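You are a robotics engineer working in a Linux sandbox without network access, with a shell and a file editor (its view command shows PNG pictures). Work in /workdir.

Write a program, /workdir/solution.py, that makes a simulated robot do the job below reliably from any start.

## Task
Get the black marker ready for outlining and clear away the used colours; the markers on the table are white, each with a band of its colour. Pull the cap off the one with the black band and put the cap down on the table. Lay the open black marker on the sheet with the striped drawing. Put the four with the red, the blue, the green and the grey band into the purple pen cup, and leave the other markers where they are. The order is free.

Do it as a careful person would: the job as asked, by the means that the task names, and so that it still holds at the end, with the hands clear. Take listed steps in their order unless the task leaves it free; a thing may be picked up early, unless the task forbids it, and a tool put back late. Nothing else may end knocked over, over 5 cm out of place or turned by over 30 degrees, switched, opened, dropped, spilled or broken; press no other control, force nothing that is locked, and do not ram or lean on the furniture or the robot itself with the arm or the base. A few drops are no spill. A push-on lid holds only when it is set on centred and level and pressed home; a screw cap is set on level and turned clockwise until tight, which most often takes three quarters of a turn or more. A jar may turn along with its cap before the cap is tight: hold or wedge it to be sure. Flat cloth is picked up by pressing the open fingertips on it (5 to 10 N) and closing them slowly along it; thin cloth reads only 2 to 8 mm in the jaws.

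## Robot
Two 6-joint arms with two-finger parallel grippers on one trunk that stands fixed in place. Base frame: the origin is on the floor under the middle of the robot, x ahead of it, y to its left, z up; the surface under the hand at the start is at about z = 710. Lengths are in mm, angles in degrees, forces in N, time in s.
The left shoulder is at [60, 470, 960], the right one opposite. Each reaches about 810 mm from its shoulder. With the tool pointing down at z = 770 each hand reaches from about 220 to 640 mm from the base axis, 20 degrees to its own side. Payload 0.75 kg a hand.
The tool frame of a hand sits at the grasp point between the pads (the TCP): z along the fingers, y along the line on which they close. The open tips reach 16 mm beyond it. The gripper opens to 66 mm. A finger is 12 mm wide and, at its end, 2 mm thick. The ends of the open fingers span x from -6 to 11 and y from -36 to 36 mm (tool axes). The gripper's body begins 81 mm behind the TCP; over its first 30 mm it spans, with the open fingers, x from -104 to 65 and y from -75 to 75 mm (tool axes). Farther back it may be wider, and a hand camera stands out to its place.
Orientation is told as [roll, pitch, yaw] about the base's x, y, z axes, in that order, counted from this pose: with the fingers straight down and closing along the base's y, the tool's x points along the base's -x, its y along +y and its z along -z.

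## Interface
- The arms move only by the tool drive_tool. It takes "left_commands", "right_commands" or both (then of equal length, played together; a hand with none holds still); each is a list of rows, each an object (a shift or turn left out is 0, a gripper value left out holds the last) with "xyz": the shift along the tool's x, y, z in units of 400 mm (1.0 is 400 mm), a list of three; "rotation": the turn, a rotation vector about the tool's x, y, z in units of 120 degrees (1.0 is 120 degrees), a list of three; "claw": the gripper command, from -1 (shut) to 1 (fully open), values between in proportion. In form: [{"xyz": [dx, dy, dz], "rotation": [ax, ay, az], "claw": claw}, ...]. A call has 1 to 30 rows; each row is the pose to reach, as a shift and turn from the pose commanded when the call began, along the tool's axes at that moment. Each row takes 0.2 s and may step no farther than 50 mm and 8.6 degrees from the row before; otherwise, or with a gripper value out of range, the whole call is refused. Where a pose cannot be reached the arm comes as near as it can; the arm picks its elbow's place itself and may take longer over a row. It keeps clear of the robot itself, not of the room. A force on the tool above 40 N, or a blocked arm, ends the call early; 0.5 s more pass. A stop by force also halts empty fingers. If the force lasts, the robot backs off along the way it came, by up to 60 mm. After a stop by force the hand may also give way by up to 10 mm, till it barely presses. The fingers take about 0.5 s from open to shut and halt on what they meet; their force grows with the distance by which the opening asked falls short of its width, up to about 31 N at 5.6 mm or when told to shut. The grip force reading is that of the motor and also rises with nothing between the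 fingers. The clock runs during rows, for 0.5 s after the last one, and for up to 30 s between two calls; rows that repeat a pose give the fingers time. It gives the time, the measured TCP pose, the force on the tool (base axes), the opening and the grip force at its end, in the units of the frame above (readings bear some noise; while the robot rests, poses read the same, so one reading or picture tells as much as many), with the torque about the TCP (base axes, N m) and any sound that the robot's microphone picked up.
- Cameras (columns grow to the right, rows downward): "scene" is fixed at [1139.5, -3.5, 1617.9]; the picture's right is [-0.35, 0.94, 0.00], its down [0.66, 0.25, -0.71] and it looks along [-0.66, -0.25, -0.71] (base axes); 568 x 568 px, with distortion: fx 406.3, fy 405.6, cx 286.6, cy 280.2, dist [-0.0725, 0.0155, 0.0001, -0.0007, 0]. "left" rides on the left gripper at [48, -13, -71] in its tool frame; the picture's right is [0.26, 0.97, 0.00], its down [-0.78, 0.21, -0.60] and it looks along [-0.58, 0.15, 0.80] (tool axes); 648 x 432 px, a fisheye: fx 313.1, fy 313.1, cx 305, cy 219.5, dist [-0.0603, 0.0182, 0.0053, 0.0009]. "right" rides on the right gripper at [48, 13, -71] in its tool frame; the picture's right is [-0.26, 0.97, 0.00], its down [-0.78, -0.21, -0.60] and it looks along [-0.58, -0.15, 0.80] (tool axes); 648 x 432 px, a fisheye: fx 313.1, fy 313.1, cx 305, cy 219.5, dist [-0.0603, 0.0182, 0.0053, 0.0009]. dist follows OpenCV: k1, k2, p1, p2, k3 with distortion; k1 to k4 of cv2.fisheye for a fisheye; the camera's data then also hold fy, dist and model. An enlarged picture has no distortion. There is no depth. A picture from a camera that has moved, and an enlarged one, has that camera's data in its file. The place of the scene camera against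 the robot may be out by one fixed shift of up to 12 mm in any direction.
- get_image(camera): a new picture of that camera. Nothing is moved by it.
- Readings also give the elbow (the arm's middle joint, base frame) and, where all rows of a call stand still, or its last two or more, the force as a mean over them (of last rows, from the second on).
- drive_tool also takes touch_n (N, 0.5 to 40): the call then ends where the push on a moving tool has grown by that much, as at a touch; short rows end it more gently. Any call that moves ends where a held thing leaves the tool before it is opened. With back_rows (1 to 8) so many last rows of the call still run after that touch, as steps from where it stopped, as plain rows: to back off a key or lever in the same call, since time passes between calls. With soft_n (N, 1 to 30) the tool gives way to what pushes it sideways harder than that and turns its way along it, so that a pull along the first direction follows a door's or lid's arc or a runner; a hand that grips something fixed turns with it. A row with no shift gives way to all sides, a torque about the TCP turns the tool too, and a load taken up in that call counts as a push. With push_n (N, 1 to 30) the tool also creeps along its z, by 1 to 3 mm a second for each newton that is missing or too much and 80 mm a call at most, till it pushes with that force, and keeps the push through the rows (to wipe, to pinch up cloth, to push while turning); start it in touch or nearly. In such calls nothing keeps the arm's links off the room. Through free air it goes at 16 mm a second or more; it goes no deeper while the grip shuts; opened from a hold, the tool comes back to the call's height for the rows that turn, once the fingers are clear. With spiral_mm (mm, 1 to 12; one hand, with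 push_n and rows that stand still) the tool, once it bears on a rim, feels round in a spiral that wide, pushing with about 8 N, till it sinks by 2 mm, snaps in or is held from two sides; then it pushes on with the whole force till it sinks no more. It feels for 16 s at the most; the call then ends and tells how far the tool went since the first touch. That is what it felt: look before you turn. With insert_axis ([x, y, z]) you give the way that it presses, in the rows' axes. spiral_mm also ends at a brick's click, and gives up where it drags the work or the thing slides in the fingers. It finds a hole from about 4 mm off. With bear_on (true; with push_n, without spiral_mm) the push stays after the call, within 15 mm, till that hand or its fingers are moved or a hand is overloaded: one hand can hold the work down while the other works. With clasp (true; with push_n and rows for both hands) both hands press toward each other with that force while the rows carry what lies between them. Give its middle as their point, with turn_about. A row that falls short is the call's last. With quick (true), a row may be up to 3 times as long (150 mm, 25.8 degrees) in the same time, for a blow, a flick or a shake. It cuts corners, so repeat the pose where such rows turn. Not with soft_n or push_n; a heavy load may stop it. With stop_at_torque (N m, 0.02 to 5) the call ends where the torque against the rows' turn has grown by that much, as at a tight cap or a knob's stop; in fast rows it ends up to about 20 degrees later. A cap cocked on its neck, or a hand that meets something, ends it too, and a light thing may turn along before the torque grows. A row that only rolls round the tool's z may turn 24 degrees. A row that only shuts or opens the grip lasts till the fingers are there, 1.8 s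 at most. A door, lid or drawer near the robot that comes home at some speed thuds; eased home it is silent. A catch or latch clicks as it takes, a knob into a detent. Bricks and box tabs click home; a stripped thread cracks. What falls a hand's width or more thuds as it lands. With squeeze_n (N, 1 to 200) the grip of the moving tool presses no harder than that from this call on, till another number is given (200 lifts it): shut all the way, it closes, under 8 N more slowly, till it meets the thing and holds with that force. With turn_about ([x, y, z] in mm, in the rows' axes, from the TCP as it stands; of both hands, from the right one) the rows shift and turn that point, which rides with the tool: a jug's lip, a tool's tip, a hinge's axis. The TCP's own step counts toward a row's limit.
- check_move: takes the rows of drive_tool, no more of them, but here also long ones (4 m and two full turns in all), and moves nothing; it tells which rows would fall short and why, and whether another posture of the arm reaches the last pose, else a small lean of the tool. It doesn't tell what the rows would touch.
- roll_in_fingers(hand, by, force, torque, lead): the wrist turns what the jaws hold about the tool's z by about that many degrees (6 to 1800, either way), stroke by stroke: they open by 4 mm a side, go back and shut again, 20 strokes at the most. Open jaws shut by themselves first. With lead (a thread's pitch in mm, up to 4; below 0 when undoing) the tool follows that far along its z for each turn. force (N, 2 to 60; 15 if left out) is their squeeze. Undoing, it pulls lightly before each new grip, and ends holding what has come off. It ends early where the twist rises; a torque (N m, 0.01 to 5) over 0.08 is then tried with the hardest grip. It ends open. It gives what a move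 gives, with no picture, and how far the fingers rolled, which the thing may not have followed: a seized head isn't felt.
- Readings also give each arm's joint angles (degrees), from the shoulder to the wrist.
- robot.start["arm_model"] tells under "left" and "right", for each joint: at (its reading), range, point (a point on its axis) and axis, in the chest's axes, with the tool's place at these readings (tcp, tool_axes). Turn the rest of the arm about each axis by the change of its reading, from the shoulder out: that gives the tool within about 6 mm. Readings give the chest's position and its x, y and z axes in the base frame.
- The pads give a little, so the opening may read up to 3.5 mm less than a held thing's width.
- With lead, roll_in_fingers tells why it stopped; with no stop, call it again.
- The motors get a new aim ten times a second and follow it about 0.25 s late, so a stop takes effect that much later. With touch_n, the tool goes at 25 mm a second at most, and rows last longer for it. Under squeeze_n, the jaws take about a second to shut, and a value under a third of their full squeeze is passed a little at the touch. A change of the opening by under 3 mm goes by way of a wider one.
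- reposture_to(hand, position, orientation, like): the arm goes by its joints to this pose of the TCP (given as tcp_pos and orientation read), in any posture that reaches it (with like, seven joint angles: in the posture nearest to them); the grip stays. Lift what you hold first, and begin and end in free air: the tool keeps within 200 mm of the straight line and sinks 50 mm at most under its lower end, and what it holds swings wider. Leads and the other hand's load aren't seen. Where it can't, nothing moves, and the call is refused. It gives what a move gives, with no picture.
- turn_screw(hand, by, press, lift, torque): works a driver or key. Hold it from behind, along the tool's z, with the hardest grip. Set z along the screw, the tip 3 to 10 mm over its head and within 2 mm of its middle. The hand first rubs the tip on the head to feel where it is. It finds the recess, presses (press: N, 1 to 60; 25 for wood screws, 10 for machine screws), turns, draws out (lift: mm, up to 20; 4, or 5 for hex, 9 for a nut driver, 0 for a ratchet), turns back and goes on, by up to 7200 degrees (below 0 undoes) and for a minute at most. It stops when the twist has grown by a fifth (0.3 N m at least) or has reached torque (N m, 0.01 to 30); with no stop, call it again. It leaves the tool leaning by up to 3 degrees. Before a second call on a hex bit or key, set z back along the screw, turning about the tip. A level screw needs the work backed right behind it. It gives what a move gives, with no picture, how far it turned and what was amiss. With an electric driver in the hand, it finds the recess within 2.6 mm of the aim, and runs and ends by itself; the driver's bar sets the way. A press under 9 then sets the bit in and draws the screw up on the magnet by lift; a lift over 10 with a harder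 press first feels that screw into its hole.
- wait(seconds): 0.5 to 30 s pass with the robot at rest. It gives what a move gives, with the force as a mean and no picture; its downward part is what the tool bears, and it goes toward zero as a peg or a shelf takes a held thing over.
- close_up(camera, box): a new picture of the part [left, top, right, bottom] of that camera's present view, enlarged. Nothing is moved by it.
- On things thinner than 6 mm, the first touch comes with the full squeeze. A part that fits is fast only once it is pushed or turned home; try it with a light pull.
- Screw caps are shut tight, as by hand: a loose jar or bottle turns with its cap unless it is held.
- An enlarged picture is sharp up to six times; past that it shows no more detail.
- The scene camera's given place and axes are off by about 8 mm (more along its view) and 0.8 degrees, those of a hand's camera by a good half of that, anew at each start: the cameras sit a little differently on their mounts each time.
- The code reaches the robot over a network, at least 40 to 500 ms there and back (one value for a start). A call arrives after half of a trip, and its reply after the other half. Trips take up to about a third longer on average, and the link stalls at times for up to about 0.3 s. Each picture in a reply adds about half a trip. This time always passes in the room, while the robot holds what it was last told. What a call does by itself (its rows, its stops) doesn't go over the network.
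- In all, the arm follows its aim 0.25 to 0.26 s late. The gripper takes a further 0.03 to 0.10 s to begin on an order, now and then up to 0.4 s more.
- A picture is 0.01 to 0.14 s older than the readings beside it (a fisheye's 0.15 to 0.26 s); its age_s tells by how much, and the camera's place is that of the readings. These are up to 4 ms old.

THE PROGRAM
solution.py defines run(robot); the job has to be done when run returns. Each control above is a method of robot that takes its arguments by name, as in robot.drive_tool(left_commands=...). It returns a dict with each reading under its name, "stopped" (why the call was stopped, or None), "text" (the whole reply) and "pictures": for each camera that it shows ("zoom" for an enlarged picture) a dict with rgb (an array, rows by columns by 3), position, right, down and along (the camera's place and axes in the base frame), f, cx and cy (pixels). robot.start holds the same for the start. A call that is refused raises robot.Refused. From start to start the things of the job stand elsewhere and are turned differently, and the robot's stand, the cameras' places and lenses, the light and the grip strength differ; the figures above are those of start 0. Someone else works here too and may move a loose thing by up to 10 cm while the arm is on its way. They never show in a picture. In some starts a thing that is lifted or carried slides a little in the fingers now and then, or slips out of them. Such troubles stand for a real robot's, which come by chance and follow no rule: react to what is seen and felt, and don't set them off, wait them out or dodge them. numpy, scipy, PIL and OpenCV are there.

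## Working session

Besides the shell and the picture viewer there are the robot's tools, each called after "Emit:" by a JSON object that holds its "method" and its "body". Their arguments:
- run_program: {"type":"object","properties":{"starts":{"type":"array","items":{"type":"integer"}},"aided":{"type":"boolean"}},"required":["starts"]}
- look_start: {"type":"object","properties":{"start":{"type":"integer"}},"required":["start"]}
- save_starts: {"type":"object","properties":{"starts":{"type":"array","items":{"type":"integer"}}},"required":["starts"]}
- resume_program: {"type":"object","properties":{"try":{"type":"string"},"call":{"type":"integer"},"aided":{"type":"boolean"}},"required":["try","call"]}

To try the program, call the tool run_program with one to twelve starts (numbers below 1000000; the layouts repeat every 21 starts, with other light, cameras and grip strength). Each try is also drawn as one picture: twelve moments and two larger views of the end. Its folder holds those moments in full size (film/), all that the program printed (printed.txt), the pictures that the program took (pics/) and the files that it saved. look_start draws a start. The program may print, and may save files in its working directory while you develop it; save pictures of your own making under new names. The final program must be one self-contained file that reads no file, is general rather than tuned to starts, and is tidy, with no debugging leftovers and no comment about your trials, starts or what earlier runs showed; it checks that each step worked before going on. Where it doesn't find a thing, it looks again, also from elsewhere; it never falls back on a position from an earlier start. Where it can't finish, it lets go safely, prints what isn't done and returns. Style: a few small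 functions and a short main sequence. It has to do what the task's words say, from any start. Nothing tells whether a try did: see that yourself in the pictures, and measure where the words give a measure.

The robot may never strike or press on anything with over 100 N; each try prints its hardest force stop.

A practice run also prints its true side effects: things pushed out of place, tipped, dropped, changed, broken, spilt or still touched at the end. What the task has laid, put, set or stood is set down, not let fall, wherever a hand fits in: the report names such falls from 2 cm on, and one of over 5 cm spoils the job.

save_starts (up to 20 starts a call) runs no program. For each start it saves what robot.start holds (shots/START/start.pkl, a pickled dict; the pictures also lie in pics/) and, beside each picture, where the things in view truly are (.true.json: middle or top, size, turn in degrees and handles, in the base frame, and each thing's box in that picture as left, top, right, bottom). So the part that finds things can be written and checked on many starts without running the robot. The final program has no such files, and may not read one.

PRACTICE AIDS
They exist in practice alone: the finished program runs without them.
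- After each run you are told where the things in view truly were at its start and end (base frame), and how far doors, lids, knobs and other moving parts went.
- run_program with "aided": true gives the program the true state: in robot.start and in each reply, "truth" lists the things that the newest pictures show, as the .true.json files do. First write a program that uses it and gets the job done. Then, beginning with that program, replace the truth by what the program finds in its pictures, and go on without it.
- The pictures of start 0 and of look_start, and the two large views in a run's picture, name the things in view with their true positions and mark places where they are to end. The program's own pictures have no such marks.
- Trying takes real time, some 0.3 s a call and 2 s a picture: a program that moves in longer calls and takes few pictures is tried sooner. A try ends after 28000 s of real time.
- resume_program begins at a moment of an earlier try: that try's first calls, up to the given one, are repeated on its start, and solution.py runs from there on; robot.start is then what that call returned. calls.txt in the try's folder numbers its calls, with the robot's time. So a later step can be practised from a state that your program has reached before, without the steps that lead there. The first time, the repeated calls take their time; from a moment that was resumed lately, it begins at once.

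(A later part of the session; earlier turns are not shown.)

```bash
cd /workdir; cat src/c_plan.py
```

```text
# ---------------------------------------------------------------- planning

@dataclass
class World:
    markers: list
    cup: np.ndarray = None       # middle of its foot
    sheet: np.ndarray = None     # pose
    table: np.ndarray = None     # x and y of places that are known to be table
    cap: np.ndarray = None       # where the black cap was left
    put: set = field(default_factory=set)    # the colours that were set down where they belong

    def obstacles(self, without=None):
        """Balls (x, y, z, radius) that the hands must keep out of."""
        parts = [(m.points(), 7) for m in self.markers if m is not without]
        parts.append(([[PLATFORM[0], y, PLATFORM[1]] for y in range(-600, 601, 20)], 15))
        if self.cap is not None:
            parts.append(([self.cap], 18))
        if self.cup is not None:
            parts += [(circle(self.cup + z * UP, CUP_FOOT + z / 8, 16), 10) for z in range(10, 131, 20)]
        return np.concatenate([np.c_[points, np.full(len(points), radius)] for points, radius in parts])


@dataclass
class Grasp:
    """A hold across a marker near one end; the fingers tilt toward the other, free end."""
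    hand: str
    place: float
    tilt: float
    roll: float
    opening: float = 26.
    cost: float = 0.

    def free_end(self):
        return TAIL if self.place > (TAIL + TIP) / 2 else TIP

    def pose(self, marker):
        free = marker.way * np.sign(self.free_end())
        return self.holding(marker.at(self.place), free, np.cross(UP, free), self.roll)

    def holding(self, point, free, across, roll=0):
        R = np.c_[-free, across, np.cross(-free, across)] @ rot([1, 0, 0], roll) @ rot([0, 1, 0], -self.tilt)
        return pose(R, point - R @ [1, 0, 11 + self.tilt / 12])

    def over_cup(self, foot, way, lean):
        """The pose that has the free end at foot and the top leaning away from the hand."""
        up = rot(np.cross(UP, way), lean) @ UP
        return self.holding(foot + abs(self.free_end() - self.place) * up, -up, -np.cross(UP, way))


def backed(T, by):
    return shifted(T, -by * T[:3, 2])


def hand_boxes(gap):
    """Fingers, rail, camera, housing and wrist as pairs of opposite corners in the tool frame."""
    y = gap / 2
    return np.array([[[-8, -y - 6, 5], [10, y + 6, 17]], [[-15, -y - 15, -20], [17, y + 15, 5]],
                     [[-27, -y - 24, -81], [27, y + 24, -20]], [[-25, -75, -110], [25, 75, -81]],
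                     [[25, -30, -100], [65, 30, -68]], [[-104, -28, -150], [-25, 28, -98]],
                     [[-38, -45, -240], [38, 45, -110]]])


def hand_points(gap):
    return np.array([p for low, high in hand_boxes(gap) for p in product(*np.linspace(low, high, 3).T)])


def clearance(poses, gap, obstacles):
    boxes = hand_boxes(gap)
    points = np.array([apply(np.linalg.inv(T), obstacles[:, :3]) for T in poses])[:, :, None]
    outside = np.maximum(np.maximum(boxes[:, 0] - points, points - boxes[:, 1]), 0)
    return (np.linalg.norm(outside, axis=3).min((0, 2)) - obstacles[:, 3]).min()


def fitted(grasp, marker, obstacles):
    """The grasp with its opening and cost at this marker, or None where it is out of reach or has no room."""
    T = grasp.pose(marker)
    path = [shifted(T, height * UP) for height in (0, 30, 65, 100)]
    room = joint_room(grasp.hand, path[::2])
    if room > 2:
        for opening in (36, 26) if abs(grasp.roll) < 15 else (26,):
            free = clearance(path, opening, obstacles)
            if free > 2:
                cost = (abs(grasp.tilt - 22) / 15 + (grasp.roll / 11) ** 2 + (36 - opening) / 10
                        + max(0, 10 - room) / 3 + max(0, 12 - free) / 4)
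                return replace(grasp, opening=opening, cost=cost)
    return None


def grasps(marker, obstacles, hands=HANDS, places=(BY_CAP, BY_TAIL), tilts=(0, 12, 22, 32, 40)):
    """The ways to take this marker, the best first."""
    options = [fitted(Grasp(*g), marker, obstacles) for g in product(hands, places, tilts, (0, -12, 12, -22, 22))]
    return sorted((g for g in options if g), key=lambda g: g.cost)


def cup_path(grasp, cup, way, lean):
    """The poses over the cup and at its bottom."""
    return [grasp.over_cup(foot, way, lean) for foot in (cup + 150 * UP, cup + 18 * UP - 15 * way)]


def cup_entry(grasp, world):
    """The best (cost, way, lean) to bring the held marker into the cup, or None."""
    options, obstacles = [], World([]).obstacles()
    for angle, lean in product(range(-150, 151, 15), (15, 5)):
        path = cup_path(grasp, world.cup, heading(angle), lean)
        room = joint_room(grasp.hand, path)
        if room > 2 and grasp.tilt + lean > 20 and clearance(path, 26, obstacles) > 10:
            cost = abs(angle) / 90 + (15 - lean) / 10 + max(0, 12 - room) / 3 + max(0, 35 - grasp.tilt - lean) / 10
            options.append((cost, heading(angle), lean))
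    return min(options, key=itemgetter(0), default=None)


def plan_clearing(marker, world):
    """(cost, grasp) for the best grasp that also reaches into the cup, or None."""
    options = []
    for grasp in grasps(marker, world.obstacles(marker)):
        if not options or grasp.cost < min(o[0] for o in options):
            entry = cup_entry(grasp, world)
            options += [(grasp.cost + entry[0], grasp)] if entry else []
    return min(options, key=itemgetter(0), default=None)


def plan_uncapping(marker, world):
    """(cost, barrel grasp, cap grasp) for the two hands at the marker where it lies, or None."""
    if max(np.linalg.norm((marker.at(-30) - shoulder)[:2]) for shoulder in SHOULDER.values()) > 740:
        return None
    options, obstacles, tilts = [], world.obstacles(marker), (22, 32, 40)
    holder = min(HANDS, key=lambda hand: np.linalg.norm(world.sheet[:3, 3] - SHOULDER[hand]))
    caps = grasps(marker, obstacles, [hand for hand in HANDS if hand != holder], [BY_CAP], tilts)
    for cap in caps[:4]:
        if fitted(cap, replace(marker, band=marker.at(PULL)), obstacles):
            busy = apply(cap.pose(marker), hand_points(cap.opening))
            crowded = np.r_[obstacles, np.c_[busy, np.full(len(busy), 25)]]
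            options += [(barrel.cost + cap.cost, barrel, cap)
                        for barrel in grasps(marker, crowded, [holder], [BY_TAIL], tilts)]
    return min(options, key=itemgetter(0), default=None)


def free_spots(marker, world):
    """Poses of the marker on bare table, from the middle between the arms outward."""
    sheet = apply(world.sheet, [[x, y, 6] for x in np.linspace(-.5, .5, 16) * SHEET[0]
                                for y in np.linspace(-.5, .5, 12) * SHEET[1]])
    things = np.r_[world.obstacles(marker)[:, :3], sheet]
    spots = [replace(marker, band=np.array([x, y, AXIS]), way=heading(a)) for x, y, a in product(
        np.arange(*AREA[:, 0], 25), np.arange(-300, 301, 25), range(0, 360, 20))]
    points = np.array([spot.at(np.linspace(TAIL, TIP + PULL, 12))[:, :2] for spot in spots])
    edges = ConvexHull(world.table).equations
    free = ((points @ edges[:, :2].T + edges[:, 2]).max((1, 2)) < -25) & (
        KDTree(things[:, :2]).query(points)[0].min(1) > 35)
    return sorted(compress(spots, free), key=lambda spot: np.linalg.norm(spot.at(-30) - [400, 0, AXIS]))


def plan_shift(marker, world, plan_next):
    """(grasp, spot) to lay the marker where plan_next finds a way on, or None."""
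    obstacles, options = world.obstacles(marker), []
    picks = grasps(marker, obstacles, places=(BY_TAIL, *BY_MIDDLE) + (BY_CAP,) * (world.cap is None))[:24]
    rest = replace(world, markers=[m for m in world.markers if m is not marker])
    for spot in free_spots(marker, world) if picks else []:
        ways = [(pick.cost + laying.cost, pick) for pick in picks if (laying := fitted(pick, spot, obstacles))]
        if ways and (plan := plan_next(spot, rest)):
            cost, pick = min(ways, key=itemgetter(0))
            options.append((cost + 2 * plan[0], pick, spot))
        if options and min(o[0] for o in options) < 4 + len(options) / 5:
            break
    return min(options, key=itemgetter(0))[1:] if options else None


def sheet_spot(grasp, marker, world):
    """(cost, spot) in the middle of the sheet that this grasp reaches best, or None."""
    options, obstacles = [], world.obstacles(marker)
    for way in circle(0, 1):
        spot = replace(marker, band=np.r_[world.sheet[:2, 3], AXIS] + 35 * way, way=way)
        if laying := fitted(grasp, spot, obstacles):
            options.append((laying.cost + abs(way @ world.sheet[:3, 1]), spot))
    return min(options, key=itemgetter(0), default=None)


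def plan_laying(marker, world):
    """(cost, grasp) for the best grasp of the open marker that also reaches the sheet, or None."""
    options = [(grasp.cost + spot[0], grasp)
               for grasp in grasps(marker, world.obstacles(marker), places=(BY_TAIL, *BY_MIDDLE))[:12]
               if (spot := sheet_spot(grasp, marker, world))]
    return min(options, key=itemgetter(0), default=None)


def look_poses(grasp, marker, world):
    """Poses from which the hand's camera looks along the marker, first from the end that the hand is to take."""
    near = -44 * np.sign(grasp.free_end())
    poses = [backed(Grasp(grasp.hand, place, tilt, 0).pose(marker), 75 + 2 * tilt)
             for place, tilt in product((near, -near), (12, 25, 0, 40))]
    return [T for T in poses if joint_room(grasp.hand, [T]) > 2 and clearance([T], 66, world.obstacles()) > 15]


def viewpoints(hand, target, count, steepest=.5):
    """Tool poses from which the hand's camera sees the target, as unlike each other as they can be."""
    poses = []
    for yaw, tilt, spin, distance in product(range(0, 360, 30), (0, 20, 40), range(0, 360, 45), (260, 360, 460)):
        R = rot(UP, yaw) @ rot([0, 1, 0], -tilt) @ DOWN @ rot(UP, spin)
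        sight = R @ unit([-.33, 0, 1])
        T = pose(R, target - distance * sight - R @ [48, 0, -71])
        if -sight[2] > steepest and T[2, 3] > HIGH + 20 and min(T[0, 3], backed(T, WRIST)[0, 3]) > 230:
            poses.append(T)
    q = np.array([joints(hand, T) for T in poses])
    easy = ((q - JOINT_LOW).min(1) > 8) & ((JOINT_HIGH - q).min(1) > 8) & (np.abs(q[:, 3]) < 100) & (q[:, 2] > 50)
    poses, q = np.array(poses)[easy], q[easy] * [3, 3, 3, 1, 1, 1]
    if not len(q):
        return []
    chosen = [np.argmin(np.linalg.norm(q - q.mean(0), axis=1))]
    while len(chosen) < min(count, len(q)):
        chosen.append(np.argmax(np.linalg.norm(q[:, None] - q[chosen], axis=2).min(1)))
    return poses[sorted(chosen, key=lambda i: q[i, 5])]
```

```bash
cd /workdir; cat src/d_act.py
```

```text
# ---------------------------------------------------------------- the robot

def camera_pose(cam):
    return pose(np.c_[cam['right'], cam['down'], cam['along']], cam['position'])


def placed(cam, T):
    return dict(cam, right=T[:3, 0], down=T[:3, 1], along=T[:3, 2], position=T[:3, 3])


def nudge(x):
    return pose(Rotation.from_rotvec(x[3:], degrees=True).as_matrix(), x[:3])


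class Arm:
    """One arm in true poses: its errors are six joint offsets and the shift and turn of its camera."""

    def __init__(self, robot, hand, readings):
        self.robot, self.hand, self.readings = robot, hand, readings
        self.errors = np.zeros(12)
        self.held = None             # the grasp, and the marker as it lay

    def read(self, name):
        return self.readings[f'{self.hand}_{name}']

    def read_pose(self):
        R = Rotation.from_euler('xyz', self.read('orientation'), degrees=True).as_matrix()
        return pose(R @ DOWN, self.read('tcp_pos'))

    def pose(self):
        return forward(self.hand, joints(self.hand, self.read_pose()) + self.errors[:6])

    def holds(self):
        return 6 < self.read('finger_gap') < 17

    def drive(self, rows):
        reply = self.robot.drive_tool(**{f'{self.hand}_commands': rows})
        self.readings.update(reply)
        if self.held and not self.holds():
            self.held = None
            raise Trouble(f'the marker slipped out of the {self.hand} hand')
        if reply['stopped']:
            raise Stopped(f'the {self.hand} arm {reply["stopped"]}')

    def follow(self, path):
        """Go through these poses from where the hand is, in rows that are short enough."""
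        def step(A, B):
            D = np.linalg.inv(A) @ B
            return np.r_[D[:3, 3], Rotation.from_matrix(D[:3, :3]).as_rotvec(degrees=True)]
        poses = [self.read_pose()]
        for T in path:
            start = poses[-1]
            d = step(start, forward(self.hand, joints(self.hand, T) - self.errors[:6]))
            n = int(max(np.linalg.norm(d[:3]) / 35, np.linalg.norm(d[3:]) / 7)) + 1
            poses += [start @ nudge(d * i / n) for i in range(1, n + 1)]
        for i in range(0, len(poses) - 1, 20):
            steps = [step(poses[i], T) for T in poses[i + 1:i + 21]]
            self.drive([{'xyz': list(d[:3] / 400), 'rotation': list(d[3:] / 120)} for d in steps])

    def settle(self, T, within=2.):
        for _ in range(4):
            self.follow([T])
            if np.linalg.norm(self.pose()[:3, 3] - T[:3, 3]) < within:
                return
        if np.linalg.norm(self.pose()[:3, 3] - T[:3, 3]) > within + 6:
            raise Trouble(f'the {self.hand} hand did not get to its place')

    def travel(self, T, cup=None):
        """Go by the joints and high over the table; with the cup's place given, high only near the cup."""
        body = hand_points(self.read('finger_gap'))
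        if self.held:
            grasp, marker = self.held
            body = np.r_[body, apply(np.linalg.inv(grasp.pose(marker)), marker.points())]

        def above(P):
            points = apply(P, body)
            away = 0 if cup is None else np.linalg.norm(points[:, :2] - cup[:2], axis=1) - 160
            floor = HIGH - np.clip(np.minimum(away, points[:, 0] - PLATFORM[0] - 40), 0, 100)
            return shifted(P, max(0, (floor - points[:, 2]).max()) * UP)
        for tries_left in (2, 1, 0):
            first, last = joints(self.hand, above(self.pose())), joints(self.hand, above(T))
            n = int(np.abs(last - first).sum() / 7) + 2
            try:
                self.follow([above(forward(self.hand, q)) for q in np.linspace(first, last, n)])
                return self.settle(T, 5.)
            except Stopped:          # the friction of a stretched arm can read like a push
                if not tries_left or self.read('joint angles')[3] > 70:
                    raise

    def rise(self, by):
        self.follow([shifted(self.pose(), by * UP)])

    def lower(self, top, bottom, step):
        """Go down from top toward bottom till the hand is there or rests on something; return the height left."""
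        self.settle(top)
        slope = (top - bottom)[:3, 3] / (top - bottom)[2, 3]
        heights, pushes = [self.pose()[2, 3] - bottom[2, 3]], []
        while heights[-1] > 1.5:
            aim = bottom[:3, 3] + slope * max(heights[-1] - step, 0)
            self.follow([pose(bottom[:3, :3], [*(aim + self.pose()[:3, 3])[:2] / 2, aim[2]])])
            heights.append(self.pose()[2, 3] - bottom[2, 3])
            pushes.append(self.read('force')[2])
            if pushes[-1] > np.median(pushes) + 4 or len(heights) > 4 and heights[-4] - heights[-1] < 1.2:
                self.rise(5)
                break
        note('lower', np.array(heights[-5:]), np.array(pushes[-4:]), self.pose()[:3, 3] - bottom[:3, 3], self.read('force'))
        return heights[-1]

    def jaws(self, opening):
        start = self.read('finger_gap')
        self.drive([{'claw': float(np.clip(gap / 33 - 1, -1, 1))} for gap in np.linspace(start, opening, 5)[1:]])

    def park(self):
        """Fold the arm back over the platform, out of the scene camera's view of the table."""
        inward = -70 if self.hand == 'left' else 70
        T = forward(self.hand, [inward, -30, 115, 0, 85, 0])
        if np.linalg.norm(self.pose()[:3, 3] - T[:3, 3]) > 30:
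            self.travel(T)

    def picture(self, box=None):
        """A picture from the hand's camera at rest and at its true place, with the fingers marked as hidden."""
        self.readings.update(self.robot.wait(seconds=.8))
        if box is None:
            cam = self.robot.get_image(camera=self.hand)['pictures'][self.hand]
        else:
            cam = self.robot.close_up(camera=self.hand, box=box)['pictures']['zoom']
        T = self.pose()
        cam = placed(cam, T @ nudge(self.errors[6:]) @ np.linalg.inv(self.read_pose()) @ camera_pose(cam))
        mask = np.zeros(cam['rgb'].shape[:2], np.uint8)
        for side, back in product((-1, 1), range(0, 88, 8)):
            corners = [[1 + a * (6 + .3 * d), side * (self.read('finger_gap') / 2 + b * min(2 + .36 * d, 24)), 17 - d]
                       for a, b, d in product((-1, 1), (0, 1), (back, back + 8))]
            outline = np.clip(project(cam, apply(T, corners)), -9999, 9999).astype(np.int32)
            cv2.fillConvexPoly(mask, cv2.convexHull(outline), 1)
        cam['hidden'] = cv2.dilate(mask, np.ones((25, 25))) > 0
        if box is None:
            v, u = np.indices(mask.shape)
            cam['hidden'] |= np.hypot(u - cam['cx'], v - cam['cy']) > .98 * cam['f']
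        return cam


class Scene:
    """The fixed camera; its errors are a shift and a turn."""

    def __init__(self, robot):
        self.robot, self.errors = robot, np.zeros(6)

    def corrected(self, cam):
        T = camera_pose(cam)
        return placed(cam, pose(nudge(self.errors)[:3, :3] @ T[:3, :3], T[:3, 3] + self.errors[:3]))

    def picture(self):
        return self.corrected(self.robot.get_image(camera='scene')['pictures']['scene'])

    def close_up(self, whole, points, margin):
        pixels, size = project(whole, points), np.array(whole['rgb'].shape[1::-1]) - 1
        half = np.ptp(pixels, axis=0).max() / 2 + margin
        middle = np.clip((pixels.min(0) + pixels.max(0)) / 2, half, size - half)
        box = [int(edge) for edge in (*(middle - half), *(middle + half))]
        return self.corrected(self.robot.close_up(camera='scene', box=box)['pictures']['zoom'])

    def table(self):
        """The camera's place, and a map of the table made from enlarged pictures."""
        whole, tile = self.picture(), (AREA[1] - AREA[0]) / [2, 4]
        corners = np.array([[*(AREA[0] + c * tile), AXIS] for c in product((0, 1), (0, 1))])
        parts = [self.close_up(whole, corners + [*(index * tile), 0], 3) for index in product(range(2), range(4))]
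        return whole['position'], top_view(parts, *AREA)

    def cup(self):
        whole = self.picture()
        rough = find_cup(whole)
        return None if rough is None else find_cup(self.close_up(whole, cup_outline(rough), 25))


class Rig:
    """The scene camera, both arms and what is known of the table."""

    def __init__(self, robot):
        readings = dict(robot.start)
        self.arms = {hand: Arm(robot, hand, readings) for hand in HANDS}
        self.robot, self.scene, self.world = robot, Scene(robot), World([])

    def park(self):
        for arm in self.arms.values():
            arm.park()


# ---------------------------------------------------------------- calibration

def features(view):
    """Places and descriptors of the details that lie flat on the table, which leaves out the cup."""
    magenta = cv2.blur(view[..., [0, 2]].mean(2) - view[..., 1], (21, 21)) > .25
    usable = cv2.erode(np.uint8(view[..., 3]), np.ones((9, 9))) > cv2.dilate(np.uint8(magenta), np.ones((21, 21)))
    grey = np.uint8(np.clip(np.exp(view[..., :3]).mean(2), 0, 255))
    keys, descriptors = cv2.SIFT_create(contrastThreshold=.012).detectAndCompute(grey, np.uint8(usable))
    return np.array([[*(key.pt + AREA[0]), AXIS] for key in keys]), descriptors


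def matched(first, second):
    """The places of the same details in two maps."""
    if min(len(first[0]), len(second[0])) > 10:
        pairs = [(first[0][m.queryIdx], second[0][m.trainIdx])
                 for m, other in cv2.BFMatcher().knnMatch(first[1], second[1], k=2) if m.distance < .8 * other.distance]
        pairs = np.array([(a, b) for a, b in pairs if np.linalg.norm(a - b) < 130])
        if len(pairs) > 10:
            agree = cv2.estimateAffine2D(pairs[:, 0, :2].copy(), pairs[:, 1, :2].copy(), ransacReprojThreshold=3)[1]
            if agree is not None and agree.sum() > 10:
                return pairs[agree.ravel() > 0]
    return np.zeros((0, 2, 3))


def fit_errors(sights, eye):
    """The errors of the scene camera and both arms under which all saw the details at the same places."""
    def landing(origin, ways):
        return (origin + ways * (TABLE + 2 - origin[2]) / ways[:, 2:])[:, :2]

    def misfit(x):
        errors, parts = dict(zip(HANDS, x[6:].reshape(2, 12))), []
        for hand, T, camera, pairs in sights:
            true = forward(hand, joints(hand, T) + errors[hand][:6]) @ nudge(errors[hand][6:]) @ np.linalg.inv(T)
            origin = apply(true, camera)
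            parts.append(landing(origin, apply(true, pairs[:, 0]) - origin)
                         - landing(eye + x[:3], (pairs[:, 1] - eye) @ nudge(x[:6])[:3, :3].T))
        return np.r_[np.concatenate(parts).ravel(), 2 * x / usual]
    usual = np.r_[np.repeat([8, .8], 3), np.tile(np.repeat([.7, 2, 4.5, .4], 3), 2)]
    fit = least_squares(misfit, np.zeros(30), loss='soft_l1', x_scale=usual)
    return fit.x, np.abs(fit.fun).mean()


def calibrate(rig):
    """Let both hands and the scene camera look at the same details, and take out their errors."""
    rig.park()
    eye, view = rig.scene.table()
    before, sights = features(view), []
    for arm in rig.arms.values():
        for T in viewpoints(arm.hand, np.median(before[0], axis=0), 7):
            arm.travel(T)
            cam = arm.picture([130, 0, 480, 300])
            pairs = matched(features(top_view([cam], *AREA)), before)
            if len(pairs):
                sights.append((arm.hand, arm.pose(), cam['position'], pairs))
        arm.park()
    again = matched(before, features(rig.scene.table()[1]))
    if len(again) < len(before[0]) / 4 or np.abs(again[:, 0] - again[:, 1]).mean() > 1:
        raise Trouble('something was moved while the cameras were compared')
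    errors, misfit = fit_errors(sights, eye)
    note('calibration', errors, misfit, [len(s[3]) for s in sights], len(again), len(before[0]))
    if misfit > .8 or any(sum(sight[0] == hand for sight in sights) < 4 for hand in HANDS):
        raise Trouble('the cameras do not agree')
    rig.scene.errors, rig.arms['left'].errors, rig.arms['right'].errors = np.split(errors, [6, 18])
    return True
```

```bash
cd /workdir; cat src/e_job.py src/z_debug.py; cat notes.sh; ls runs dev
```

```text
# ---------------------------------------------------------------- looking

def markers_in(cam, middle, world):
    """The markers that a hand's picture shows round this place."""
    low = np.round(middle[:2]) - 190
    return find_markers(top_view([cam], low, low + 380), low, cam['position'], world.cap is not None)


def of_colour(colour, markers):
    return next((m for m in markers if m.colour == colour), None)


def search(rig, name, find):
    """Look over the table with the hands' cameras, first at what the cup hides from the scene camera."""
    places = [np.array([x, y, AXIS]) for x, y in product((290, 430, 570), range(-420, 421, 140))]
    if rig.world.cup is not None:
        behind = rig.world.cup + 110 * unit((rig.world.cup - rig.scene.picture()['position']) * [1, 1, 0])
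        places = [behind, *sorted(places, key=lambda place: np.linalg.norm(place - behind))]
    for place in places:
        arm = rig.arms['left' if place[1] > 0 else 'right']
        for T in viewpoints(arm.hand, place, 3, .85):
            arm.jaws(66)
            arm.travel(T)
            found = find(arm.picture(), place)
            note('search', name, place, found)
            if found is not None:
                arm.park()
                return found
        arm.park()
    raise Lost(f'the {name} is nowhere to be seen')


def survey(rig):
    """Take stock of the table, with the arms out of the scene camera's way."""
    rig.park()
    world, (eye, view) = rig.world, rig.scene.table()
    world.markers, world.cup = find_markers(view, AREA[0], eye, world.cap is not None), rig.scene.cup()
    world.sheet = find_sheet(view, AREA[0])
    if world.cup is None:
        world.cup = search(rig, 'cup', lambda cam, _: find_cup(cam))
    if world.sheet is None:
        world.sheet = search(rig, 'sheet', lambda cam, _: find_sheet(top_view([cam], *AREA), AREA[0]))
    if world.table is None:
        things = np.vstack([world.cup, world.sheet[:3, 3], *(m.points() for m in world.markers)])[:, :2]
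        world.table = np.r_[things, bare_table(view, AREA[0], things)]
    note('world', [(m.colour, m.band[:2]) for m in world.markers], world.sheet[:2, 3], world.cup)


def locate(rig, colour):
    """The marker of this colour, from the last survey or else from a search."""
    if not of_colour(colour, rig.world.markers):
        rig.world.markers.append(
            search(rig, f'{colour} marker', lambda cam, place: of_colour(colour, markers_in(cam, place, rig.world))))
    return of_colour(colour, rig.world.markers)


def sight(rig, grasp, marker):
    """The marker as this hand sees it from near by, or else as the scene camera sees it once more."""
    arm = rig.arms[grasp.hand]
    arm.jaws(66)
    for T in look_poses(grasp, marker, rig.world)[:3]:
        arm.travel(T)
        seen = markers_in(arm.picture(), marker.at(-30), rig.world)
        note('sight', marker.colour, grasp, [(m.colour, m.band - marker.band, np.degrees(np.cross(marker.way, m.way)[2])) for m in seen if m.colour == marker.colour or m.lies_like(marker)])
        if found := of_colour(marker.colour, [m for m in seen if m.lies_like(marker)]):
            return found
    survey(rig)
    found = of_colour(marker.colour, rig.world.markers)
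    if marker.colour in rig.world.put or not found or not found.lies_like(marker):
        raise Trouble(f'the {marker.colour} marker is not where it was')
    return found


# ---------------------------------------------------------------- handling

def touch_down(rig, grasp, marker):
    """Bring the hand down at the marker's place till it rests there."""
    arm, T = rig.arms[grasp.hand], grasp.pose(marker)
    arm.travel(shifted(T, 110 * UP), rig.world.cup)
    cup = rig.scene.cup()
    if cup is not None and np.linalg.norm(cup - rig.world.cup) > 20:
        raise Trouble('the cup was moved')
    arm.settle(shifted(T, 35 * UP), 3.)
    arm.lower(shifted(T, 18 * UP), shifted(T, -12 * UP), 2.5)
    return apply(arm.pose(), hand_points(arm.read('finger_gap')))[:, 2].min() - TABLE


def take(rig, grasp, marker):
    """Set the open fingers on the table round the marker and shut them."""
    arm = rig.arms[grasp.hand]
    arm.jaws(grasp.opening)
    height = touch_down(rig, grasp, marker)
    note('tips', height)
    if not -12 < height < 6:
        raise Trouble(f'the {arm.hand} fingers did not come down on the table')
    arm.jaws(0)
    note('grip', arm.read('finger_gap'), arm.read('grip_force'), arm.pose()[:3, 3] - grasp.pose(marker)[:3, 3])
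    if not arm.holds():
        raise Trouble(f'the {arm.hand} hand did not get the {marker.colour} marker')
    arm.held = grasp, marker


def pick(rig, grasp, marker):
    take(rig, grasp, sight(rig, grasp, marker))
    rig.arms[grasp.hand].rise(35)


def let_go(arm):
    arm.held = None
    arm.jaws(max(28, arm.read('finger_gap')))
    arm.rise(45)


def lay(rig, grasp, spot):
    """Set the held marker down at this spot."""
    height = touch_down(rig, grasp, spot)
    note('tips', height)
    snap(rig.arms[grasp.hand], 'lay')
    let_go(rig.arms[grasp.hand])


def shift(rig, marker, plan_next):
    """Lay the marker at a free spot from which the job can go on."""
    plan = plan_shift(marker, rig.world, plan_next)
    if plan is None:
        raise Trouble(f'the {marker.colour} marker lies out of reach')
    grasp, spot = plan
    note('shift', spot)
    pick(rig, grasp, marker)
    lay(rig, grasp, spot)


def put_in_cup(rig, grasp):
    """Stand the held marker in the cup, after a last look at where the cup is."""
    arm, world = rig.arms[grasp.hand], rig.world
    for _ in range(4):
        entry = cup_entry(grasp, world)
        if entry is None:
            break
        arm.travel(cup_path(grasp, world.cup, *entry[1:])[0], world.cup)
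        cup = rig.scene.cup()
        note('cup', entry, None if cup is None else cup - world.cup)
        if cup is None:
            break
        moved, world.cup = np.linalg.norm(cup - world.cup) > 10, cup
        snap(arm, 'over')
        if not moved and arm.lower(*cup_path(grasp, cup, *entry[1:]), 6) < 30:
            arm.held = None
            arm.jaws(28)
            arm.follow([shifted(backed(arm.pose(), 35), 15 * UP)])
            snap(arm, 'out')
            return
    raise Trouble('the marker could not be brought into the cup')


def pull_cap(rig, barrel, cap, marker):
    """Hold the marker down by its tail, draw the cap off with the other hand and leave the cap on the table."""
    holder, puller = rig.arms[barrel.hand], rig.arms[cap.hand]
    seen = sight(rig, cap, marker)
    puller.park()
    take(rig, barrel, sight(rig, barrel, marker))
    take(rig, cap, seen)
    start = puller.pose()
    puller.follow([shifted(start, s * seen.way + UP) for s in np.linspace(0, PULL, 16)[1:]])
    puller.settle(shifted(start, PULL * seen.way + UP), 4.)
    note('pull', puller.pose()[:3, 3] - start[:3, 3], puller.read('force'), puller.read('finger_gap'), holder.read('finger_gap'))
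    snap(puller, 'pulled')
    if not holder.holds():
        holder.held = None
        raise Trouble('the marker came along with its cap')
    rig.world.cap = seen.at(BY_CAP + PULL)
    let_go(puller)
    puller.park()
    holder.rise(35)


def recover(rig):
    """Lay back what is held, and lift the hands clear."""
    for arm in rig.arms.values():
        with suppress(Trouble, rig.robot.Refused):
            if arm.held and arm.pose()[2, 3] > TABLE + 35:
                rig.world.cup = next((cup for cup in (rig.scene.cup(), rig.world.cup) if cup is not None), None)
                lay(rig, *arm.held)
            elif arm.pose()[2, 3] < HIGH:
                let_go(arm)


# ---------------------------------------------------------------- the job

def clear_away(colour, rig):
    """One go at putting this marker into the cup; True once it was put there and is off the table."""
    survey(rig)
    if colour in rig.world.put and not of_colour(colour, rig.world.markers):
        return True
    marker = locate(rig, colour)
    if plan := plan_clearing(marker, rig.world):
        pick(rig, plan[1], marker)
        rig.world.put.discard(colour)
        put_in_cup(rig, plan[1])
        rig.world.put.add(colour)
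    else:
        shift(rig, marker, plan_clearing)
    return False


def make_ready(rig):
    """One go at uncapping the black marker and laying it on the sheet; True once it is seen lying there."""
    survey(rig)
    world, marker = rig.world, locate(rig, 'black')
    on_sheet = np.abs(apply(np.linalg.inv(world.sheet), marker.points())[:, :2]) < np.divide(SHEET, 2) - 20
    if 'black' in world.put and on_sheet.all():
        return True
    world.put.discard('black')
    planner = plan_uncapping if world.cap is None else plan_laying
    plan = planner(marker, world)
    if plan is None:
        shift(rig, marker, planner)
        return False
    (pull_cap if world.cap is None else pick)(rig, *plan[1:], marker)
    spot = sheet_spot(plan[1], marker, world)
    if spot is None:
        raise Trouble('the sheet is out of reach')
    lay(rig, plan[1], spot[1])
    world.put.add('black')
    return False


def persist(rig, step):
    """Repeat a step till it finds its work done."""
    for _ in range(8):
        try:
            if step(rig):
                return True
        except (Trouble, rig.robot.Refused) as trouble:
            print(trouble)
            recover(rig)
            if isinstance(trouble, Lost):
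                break
    return False


def run(robot):
    rig = Rig(robot)
    steps = {f'put the {colour} marker into the cup': partial(clear_away, colour) for colour in USED}
    steps['uncap the black marker and lay it on the sheet'] = make_ready
    calibrated = persist(rig, calibrate)
    for name, step in steps.items():
        print('Done:' if calibrated and persist(rig, step) else 'Not done:', name)
    with suppress(Trouble, robot.Refused):
        rig.park()


# ---- debug only
import pickle, traceback
np.set_printoptions(suppress=True, precision=1, linewidth=200)
LOG, VIEWS, CLOCK = [], [], {}
def note(*a):
    LOG.append(f"[{CLOCK['r'].n} {CLOCK['r'].t:.0f}s] " + ' '.join(str(x) for x in a).replace('array', '').replace('np.float64', ''))
def snap(arm, name):
    if SNAPS:
        c = arm.picture(); s = CLOCK['r'].get_image(camera='scene')['pictures']['scene']
        u, v = np.clip(project(s, arm.pose()[:3, 3] - [0, 0, 30]), 50, 517).astype(int)
        z = CLOCK['r'].close_up(camera='scene', box=[int(u - 50), int(v - 50), int(u + 50), int(v + 50)])['pictures']['zoom']
        cv2.imwrite(f"snap_{CLOCK['r'].n:03d}_{name}.jpg", np.hstack([c['rgb'], cv2.resize(z['rgb'], (432, 432))])[..., ::-1])
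class Spy:
    def __init__(s, r): s.r, s.start, s.Refused, s.n, s.t = r, r.start, r.Refused, 0, 0
    def __getattr__(s, k):
        def f(**kw):
            s.n += 1; r = getattr(s.r, k)(**kw); s.t = r.get('time_s', s.t)
            if r.get('stopped'):
                h = 'left' if 'left' in r['stopped'] else 'right'; note('STOPPED', r['stopped'][:90], r[h + '_tcp_pos'], r[h + '_force'], r[h + '_joint angles'])
            for key in r:
                if 'sound' in key or 'hear' in key: note('SOUND', key, r[key])
            return r
        return f
_find, _run, _print = find_markers, run, print
def find_markers(view, low, eye, uncapped):
    out = _find(view, low, eye, uncapped)
    VIEWS.append((CLOCK['r'].n, cv2.imencode('.png', np.uint8(np.clip(np.dstack([np.exp(view[..., :3]) - 7.5, view[..., 3] * 255]), 0, 255)))[1], low, eye, [(m.colour, m.band, m.way) for m in out], uncapped))
    return out
def print(*a):
    note('PRINT', *a)
    if a[0] != 'Done:': _print(f"[{CLOCK['r'].n}]", ' '.join(map(str, a))[:70])
_fit = fit_errors
DUMP = {}
def fit_errors(sights, eye):
    DUMP['sights'], DUMP['eye'] = sights, eye
    return _fit(sights, eye)
def run(robot):
    CLOCK['r'] = Spy(robot)
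    try: _run(CLOCK['r'])
    except Exception: note(traceback.format_exc()); _print('CRASH', traceback.format_exc()[-200:])
    open('notes.txt', 'w').write('\n'.join(LOG) + '\n'); pickle.dump(VIEWS, open('views.pkl', 'wb')); pickle.dump(DUMP, open('dump.pkl', 'wb'))
#!/bin/bash
# usage: notes.sh run [width]
grep -v " world " runs/$1/notes.txt | sed -E 's/Grasp\(hand=.(.)[a-z]*., place=([-0-9.]*), tilt=([0-9]*), roll=([-0-9]*), opening=([0-9]*), cost=\(?([0-9]*\.?[0-9]?)[0-9]*\)?\)/\1\2\/t\3\/r\4\/o\5\/c\6/g; s/([0-9]\.[0-9]{2})[0-9]+/\1/g; s/  +/ /g' | cut -c1-${2:-230}
dev:
a1.py
a2.py
a3.py
a4.py
a5.py
a6.py
a7.py
a8.py
a9.py
b1.py
b2.py
base.py
c1.py
c10.py
c2.py
c3.py
c4.py
c5.py
c6.py
c7.py
c8.py
c9.py
d1.py
d2.py
det.py
det2.py
det3.py
e1.py
e2.py
e3.py
e4.py
f1.py
f2.py
g1.py
g2.py
g3.py
q.py
views.py

runs:
003_start0
004_start0
004_start3
004_start6
005_start8
006_start21
006_start24
007_start1
007_start11
007_start2
007_start3
007_start4
007_start5
007_start7
007_start9
008_start0
008_start2
009_start0
009_start10
009_start2
009_start3
009_start4
009_start6
010_start2
010_start6
011_start1
011_start10
011_start19
011_start3
```

```bash
cd /workdir; cat dev/g3.py dev/g1.py dev/g2.py dev/f1.py dev/views.py; ./notes.sh 011_start1 | head -120
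```

```text
from c1 import *
np.set_printoptions(suppress=True,precision=2,linewidth=200)
import glob
for f in sorted(glob.glob('/workdir/runs/01*/views.pkl')):
    V=[v for v in pickle.load(open(f,'rb')) if v[3][0]>900]
    n,png,low,eye=V[-1][:4]
    im=cv2.imdecode(png,-1).astype(np.float32);v=np.dstack([np.log(im[...,:3]+8),im[...,3]/255])[100:420,50:300].copy()
    G=marker_guesses(v)
    for i,(p,w) in enumerate(G[:3]):
        p2,w2=centre_marker(v,p,w);c=band_colour(v,p2,w2,True);print(f[14:25],i,p2+low+[50,100],w2,np.array(FEAT),c)
from c1 import *
import glob
def load(f):
    c=json.load(open(f[:-4]+'.json'));c={k:np.array(v) if isinstance(v,list) else v for k,v in c.items()};c['rgb']=cv2.imread(f)[...,::-1].copy();return c
if __name__=='__main__':
  for f in sorted(glob.glob('/workdir/runs/011_start19/pics/[45]??_scene.png')):
    c=load(f);print(f[-13:-10],find_cup(c),end=' ')
from g1 import *
import os
for r in sys.argv[1:]:
  out=[]
  fs=sorted(glob.glob(f'/workdir/runs/{r}/pics/*_scene.png'),key=lambda f:int(f.split('/')[-1].split('_')[0]))[:70]
  for f in fs:
    n=int(f.split('/')[-1].split('_')[0]);c=find_cup(load(f));z=f.replace(f'{n:03d}_scene',f'{n+1:03d}_zoom');k=None
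    if os.path.exists(z) and not os.path.exists(f.replace(f'{n:03d}_scene',f'{n+2:03d}_zoom')): k=find_cup(load(z))
    out.append((n,c,k))
  m=np.median([c for n,c,k in out if c is not None],axis=0)
  f=lambda c:'-' if c is None else f'{np.linalg.norm(c-m):.0f}'
  print(r,m,' '.join(f'{f(c)}/{f(k)}' for n,c,k in out))
from c1 import *
import det,glob,os
from multiprocessing import Pool
from collections import Counter
np.set_printoptions(suppress=True,precision=2,linewidth=200)
def truth(s):
    tr=json.load(open(f'/workdir/shots/{s%21}/pics/000_scene.true.json'));tr={t['name']:t for t in tr['things']}
    return det.truth(np.array(tr['mauve marker']['centre']))
V=[]
for a in sys.argv[1:]:
    if a=='old': V+=[(f'o{s}',k,v,low,eye,T,11,True) for s,k,v,low,eye,T in pickle.load(open('/tmp/V.pkl','rb'))]
    else:
        for f in sorted(glob.glob(f'/workdir/runs/{a}*/views.pkl')):
            r=f.split('/')[-2];T=truth(int(r.split('start')[1]))
            for n,png,low,eye,ms,*unc in pickle.load(open(f,'rb')): V.append((f'{r[1:3]}_{r[9:]}:{n}'+'U'*bool(unc and unc[0]),'scene' if eye[0]>900 else 'hover',png,low,eye,T,18,False))
def load(v):
    if v.ndim==3: return v.astype(np.float32)
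    im=cv2.imdecode(v,-1).astype(np.float32);return np.dstack([np.log(im[...,:3]+8),im[...,3]/255])
def job(i):
    cv2.setNumThreads(1)
    s,kind,v,low,eye,T,tol,full=V[i];v=load(v);M=find_markers(v,low,eye,s.endswith('U'));out=[]
    def tile(p,u,txt):
        t=np.exp(strip(v,p-low,u,-125,55,18)[...,:3])-8;t=cv2.resize(np.uint8(np.clip(t*190/np.percentile(t,95),0,255)),None,fx=1.7,fy=1.7);cv2.putText(t,f'{s}{kind[0]} '+txt,(2,10),0,.38,(255,255,0),1);return t
    used=set()
    for n,(p,u) in T.items():
        hit=[j for j,m in enumerate(M) if np.linalg.norm(m.band[:2]-p)<tol and m.way[:2]@u>.98]
        hit.sort(key=lambda j:np.linalg.norm(M[j].band[:2]-p))
        sight=eye-np.r_[p,AXIS];vis=strip(v,p-low,u,-96,36,8)[...,3].mean()>.99 and np.abs(p-low-np.array(v.shape[1::-1])/2).max()<max(v.shape)/2-60 and np.linalg.norm(sight[:2])<2*sight[2]
        if n not in BANDS: used|={j for j in hit if M[j].colour is None}
        if hit:
            m=M[hit[0]];used.add(hit[0]);d=m.band[:2]-p
            if m.colour==(n if n in BANDS else None): out.append(('ok',kind,n,(d@u,np.cross([*u,0],[*d,0])[2],57.3*np.cross([*u,0],m.way)[2]),getattr(m,'feat',0),s))
            else: out.append(('wrong',kind,n,tile(m.band[:2],m.way[:2],f'{n} as {m.colour}'),getattr(m,'feat',0),s))
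        elif vis and (full or n not in BANDS and kind=='scene'): out.append(('miss',kind,n,tile(p,u,'miss '+n),None,s))
    for j,m in enumerate(M):
        if j not in used: out.append(('false',kind,m.colour,tile(m.band[:2],m.way[:2],f'{m.colour}'),getattr(m,'feat',0),s))
    return out
if __name__=='__main__':
    R=sum(Pool(2).map(job,range(len(V))),[]);pickle.dump(R,open('/tmp/R.pkl','wb'))
    for k in('scene','plain','hover'):
        print(k,sorted(Counter((r[0],r[2] if r[0]!='ok' else '') for r in R if r[1]==k).items(),key=str))
    tiles=[r[3] for r in sorted([r for r in R if r[0]!='ok'],key=lambda r:(r[0],str(r[2]),r[1]))][:72];tiles+=[tiles[0]*0]*(-len(tiles)%4)
    cv2.imwrite('/tmp/o.png',np.vstack([np.hstack(tiles[k:k+4]) for k in range(0,len(tiles),4)])[...,::-1])
import pickle,sys,cv2,numpy as np
# usage: views.py out run:n run:n ...
ims=[]
for a in sys.argv[2:]:
    r,n=a.split(':')
    V=pickle.load(open(f'/workdir/runs/{r}/views.pkl','rb'))
    v=min(V,key=lambda v:abs(v[0]-int(n)))
    im=cv2.imdecode(v[1],-1);rgb=im[...,:3].astype(float);rgb[im[...,3]<128]*=.3
    rgb=np.ascontiguousarray(np.uint8(np.clip(rgb*180/np.percentile(rgb,90),0,255))[...,::-1])
    for c,b,w in v[4]:
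        p=(b[:2]-v[2]).astype(int);cv2.circle(rgb,tuple(p.tolist()),12,(0,255,255),1);cv2.putText(rgb,str(c),(int(p[0])+12,int(p[1])),0,.4,(0,0,255))
    cv2.putText(rgb,f'{r}:{v[0]}',(3,12),0,.45,(0,255,255))
    if rgb.shape[0]>600: rgb=rgb[60:900]
    ims.append(rgb)
h=max(i.shape[0] for i in ims)
cv2.imwrite(sys.argv[1],np.hstack([np.pad(i,((0,h-i.shape[0]),(0,4),(0,0))) for i in ims]))
[104 191s] calibration [ 1.8 0.7 -11.2 0.2 -0.3 -0.8 0. -0.2 -0. -2.9 -1.3 -1. 8.3 -0.2 -1.7 0.2 -0.1 -0. -0. -0.1 0.1 -2.4 2.5 1.3 -3. -1.6 3.3 0.1 0.3 0. ] 0.35 [129, 126, 78, 98, 75, 115, 93, 122, 111, 96, 80, 117, 143, 146] 57
[122 222s] sight blue r21.0/t22/r0/o36/c2.2 [('blue', ([2. , 0.3, 0. ]), (0.49))]
[143 243s] lower [19.2 15.2 14.3 14.4 14.3] [5.3 8.2 9.2 9.9] [ 1. 2.1 14.3] [4.7, 7.2, 6.0]
[143 243s] tips 1.00
[144 245s] grip 11.8 26.6 [0.3 2.2 2.2]
[153 259s] cup ((2.39), ([0.9, 0.5, 0. ]), 5) [ 0. -0. 0.]
[162 266s] lower [133.1 132.7 129.6 128.5] [1. 0.6 5.2] [ 13.3 5.7 126.9] [-7.8, -25.0, -0.9]
[166 268s] cup ((2.39), ([0.9, 0.5, 0. ]), 5) [0. 0.1 0. ]
[194 292s] lower [21.5 19.7 15.2 5.7 -0.3] [4. 4.8 5. 6.4] [ 0.9 -0.4 -0.3] [-3.1, -10.3, 6.4]
[216 311s] PRINT Done: put the blue marker into the cup
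[234 345s] sight grey r21.0/t22/r12/o36/c1.1 [('grey', ([1.4, 3.6, 0. ]), (0.49))]
[253 364s] lower [22.6 21. 18.6 18.4 18.4] [ 4.3 7.7 9.1 12. ] [ 0.8 0.4 18.4] [8.9, 6.8, 7.4]
[253 364s] tips 0.34
[254 365s] grip 11.4 28.0 [-1.4 -0.5 3.9]
[260 375s] cup ((2.40), ([0.9, 0.5, 0. ]), 5) [-0. -0.1 0. ]
[288 398s] lower [20.8 13.1 7.5 2.3 -5.9] [4.4 4.7 4.5 5.9] [-0.8 -1.9 -5.9] [-5.9, -22.2, 5.9]
[310 416s] PRINT Done: put the grey marker into the cup
[328 454s] sight red l21.0/t12/r0/o36/c1.6 [('red', ([1.4, 0.9, 0. ]), (0.0))]
[346 472s] lower [15.2 12.9 12.4 12.2 12.1] [4.1 3.4 7. 9.1] [ 1.6 -1.4 12.1] [9.2, -10.2, 4.3]
[346 472s] tips -0.81
[347 475s] grip 11.9 28.1 [ 0.8 -0.1 -0.2]
[356 489s] cup (0.8, ([1., 0., 0.]), 15) [-0. -0.1 0. ]
[383 511s] lower [23.9 18.6 12.3 6.1 -0.3] [4.9 5.8 5.4 4.3] [ 0.3 0.7 -0.3] [1.5, -1.5, 4.3]
[403 525s] PRINT Done: put the red marker into the cup
[420 557s] sight green l21.0/t22/r12/o36/c1.1 [('green', ([3.1, 0. , 0. ]), (-0.49))]
[441 579s] lower [21.3 19. 17.3 16.6 16.5] [ 7.8 5.3 8.7 13.5] [ 2.2 -1.8 16.6] [-1.5, -3.3, 3.0]
[441 579s] tips -1.39
[442 581s] grip 11.2 28.5 [1.9 0.1 4.5]
[448 589s] cup (0.0, ([1., 0., 0.]), 15) [ 0. -0.1 0. ]
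[476 612s] lower [22.4 17.8 11.8 4.7 1.1] [4.9 4.4 4. 4.9] [-0. -1.2 1.1] [-0.1, -4.0, 4.9]
[497 627s] PRINT Done: put the green marker into the cup
[508 627s] shift Marker(colour='black', band=([315., 175., 716.]), way=([0.2, 1. , 0. ]))
[515 672s] sight black r-76.0/t22/r0/o36/c0.0 [('black', ([0.6, 1.3, 0. ]), (-0.99))]
[535 692s] lower [20. 17.6 15.9 13.5 13.4] [ 6. 5.7 8.2 12.2] [ 0.2 0.2 13.5] [-7.3, -2.8, 5.2]
[535 692s] tips 0.23
[536 694s] grip 11.7 28.0 [1.4 1. 1.9]
[559 718s] lower [18.5 17. 15.6 15.5 15.4] [ 6.1 5.5 8. 11. ] [ 0.3 1.4 15.4] [-2.7, -5.8, 4.7]
[559 718s] tips 2.15
[586 754s] sight black l21.0/t40/r0/o26/c4.3 [('black', ([2.7, 0.7, 0. ]), (-0.49))]
[596 777s] sight black r-76.0/t22/r0/o36/c0.5 [('black', ([1.3, 2.9, 0. ]), (-1.49))]
[612 794s] lower [17.8 15.8 15.4 15.3 15.2] [ 6.1 8.7 9.3 12.5] [ 1.2 1.2 15.2] [-3.6, -6.1, 7.4]
[612 794s] tips 1.95
[613 796s] grip 11.9 27.3 [-0.4 2. 3.6]
[633 823s] lower [19.6 18.2 15.9 13.3 13. ] [ 5.6 7.2 10.9 16.8] [-0.6 0.3 13. ] [-3.3, 1.9, 6.5]
[633 823s] tips -0.87
[634 824s] grip 11.5 28.0 [-0.5 0.3 1. ]
[635 828s] SOUND heard pop
[636 829s] pull [ 8.2 44.3 0.3] [7.3, -6.7, -1.1] 11.8 11.9
[667 872s] lower [21.1 18.5 15.6 14. 13.8] [ 7.5 7.7 11. 15.4] [ 1. 0.9 14. ] [-5.3, 1.0, 3.8]
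[667 872s] tips 0.76
[696 913s] search black marker [373.4 45.8 710. ] None
[703 929s] search black marker [373.4 45.8 710. ] None
[709 943s] search black marker [373.4 45.8 710. ] None
[717 960s] search black marker [430. 0. 716.] None
[724 976s] search black marker [430. 0. 716.] None
[730 988s] search black marker [430. 0. 716.] None
[739 1010s] search black marker [290. 0. 716.] None
[746 1026s] search black marker [290. 0. 716.] None
[752 1039s] search black marker [290. 0. 716.] None
[763 1067s] search black marker [430. 140. 716.] None
[770 1084s] search black marker [430. 140. 716.] None
[776 1098s] search black marker [430. 140. 716.] None
[787 1125s] search black marker [290. 140. 716.] None
[793 1139s] search black marker [290. 140. 716.] None
[799 1153s] search black marker [290. 140. 716.] None
[810 1182s] search black marker [ 430. -140. 716.] None
[816 1196s] search black marker [ 430. -140. 716.] None
[823 1213s] search black marker [ 430. -140. 716.] None
[833 1239s] search black marker [570. 0. 716.] None
[839 1251s] search black marker [570. 0. 716.] None
[846 1268s] search black marker [570. 0. 716.] None
[857 1296s] search black marker [ 290. -140. 716.] Marker(colour='black', band=([ 356.8, -242.6, 716. ]), way=([0.1, 1. , 0. ]))
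[861 1308s] PRINT Done: uncap the black marker and lay it on the sheet
```

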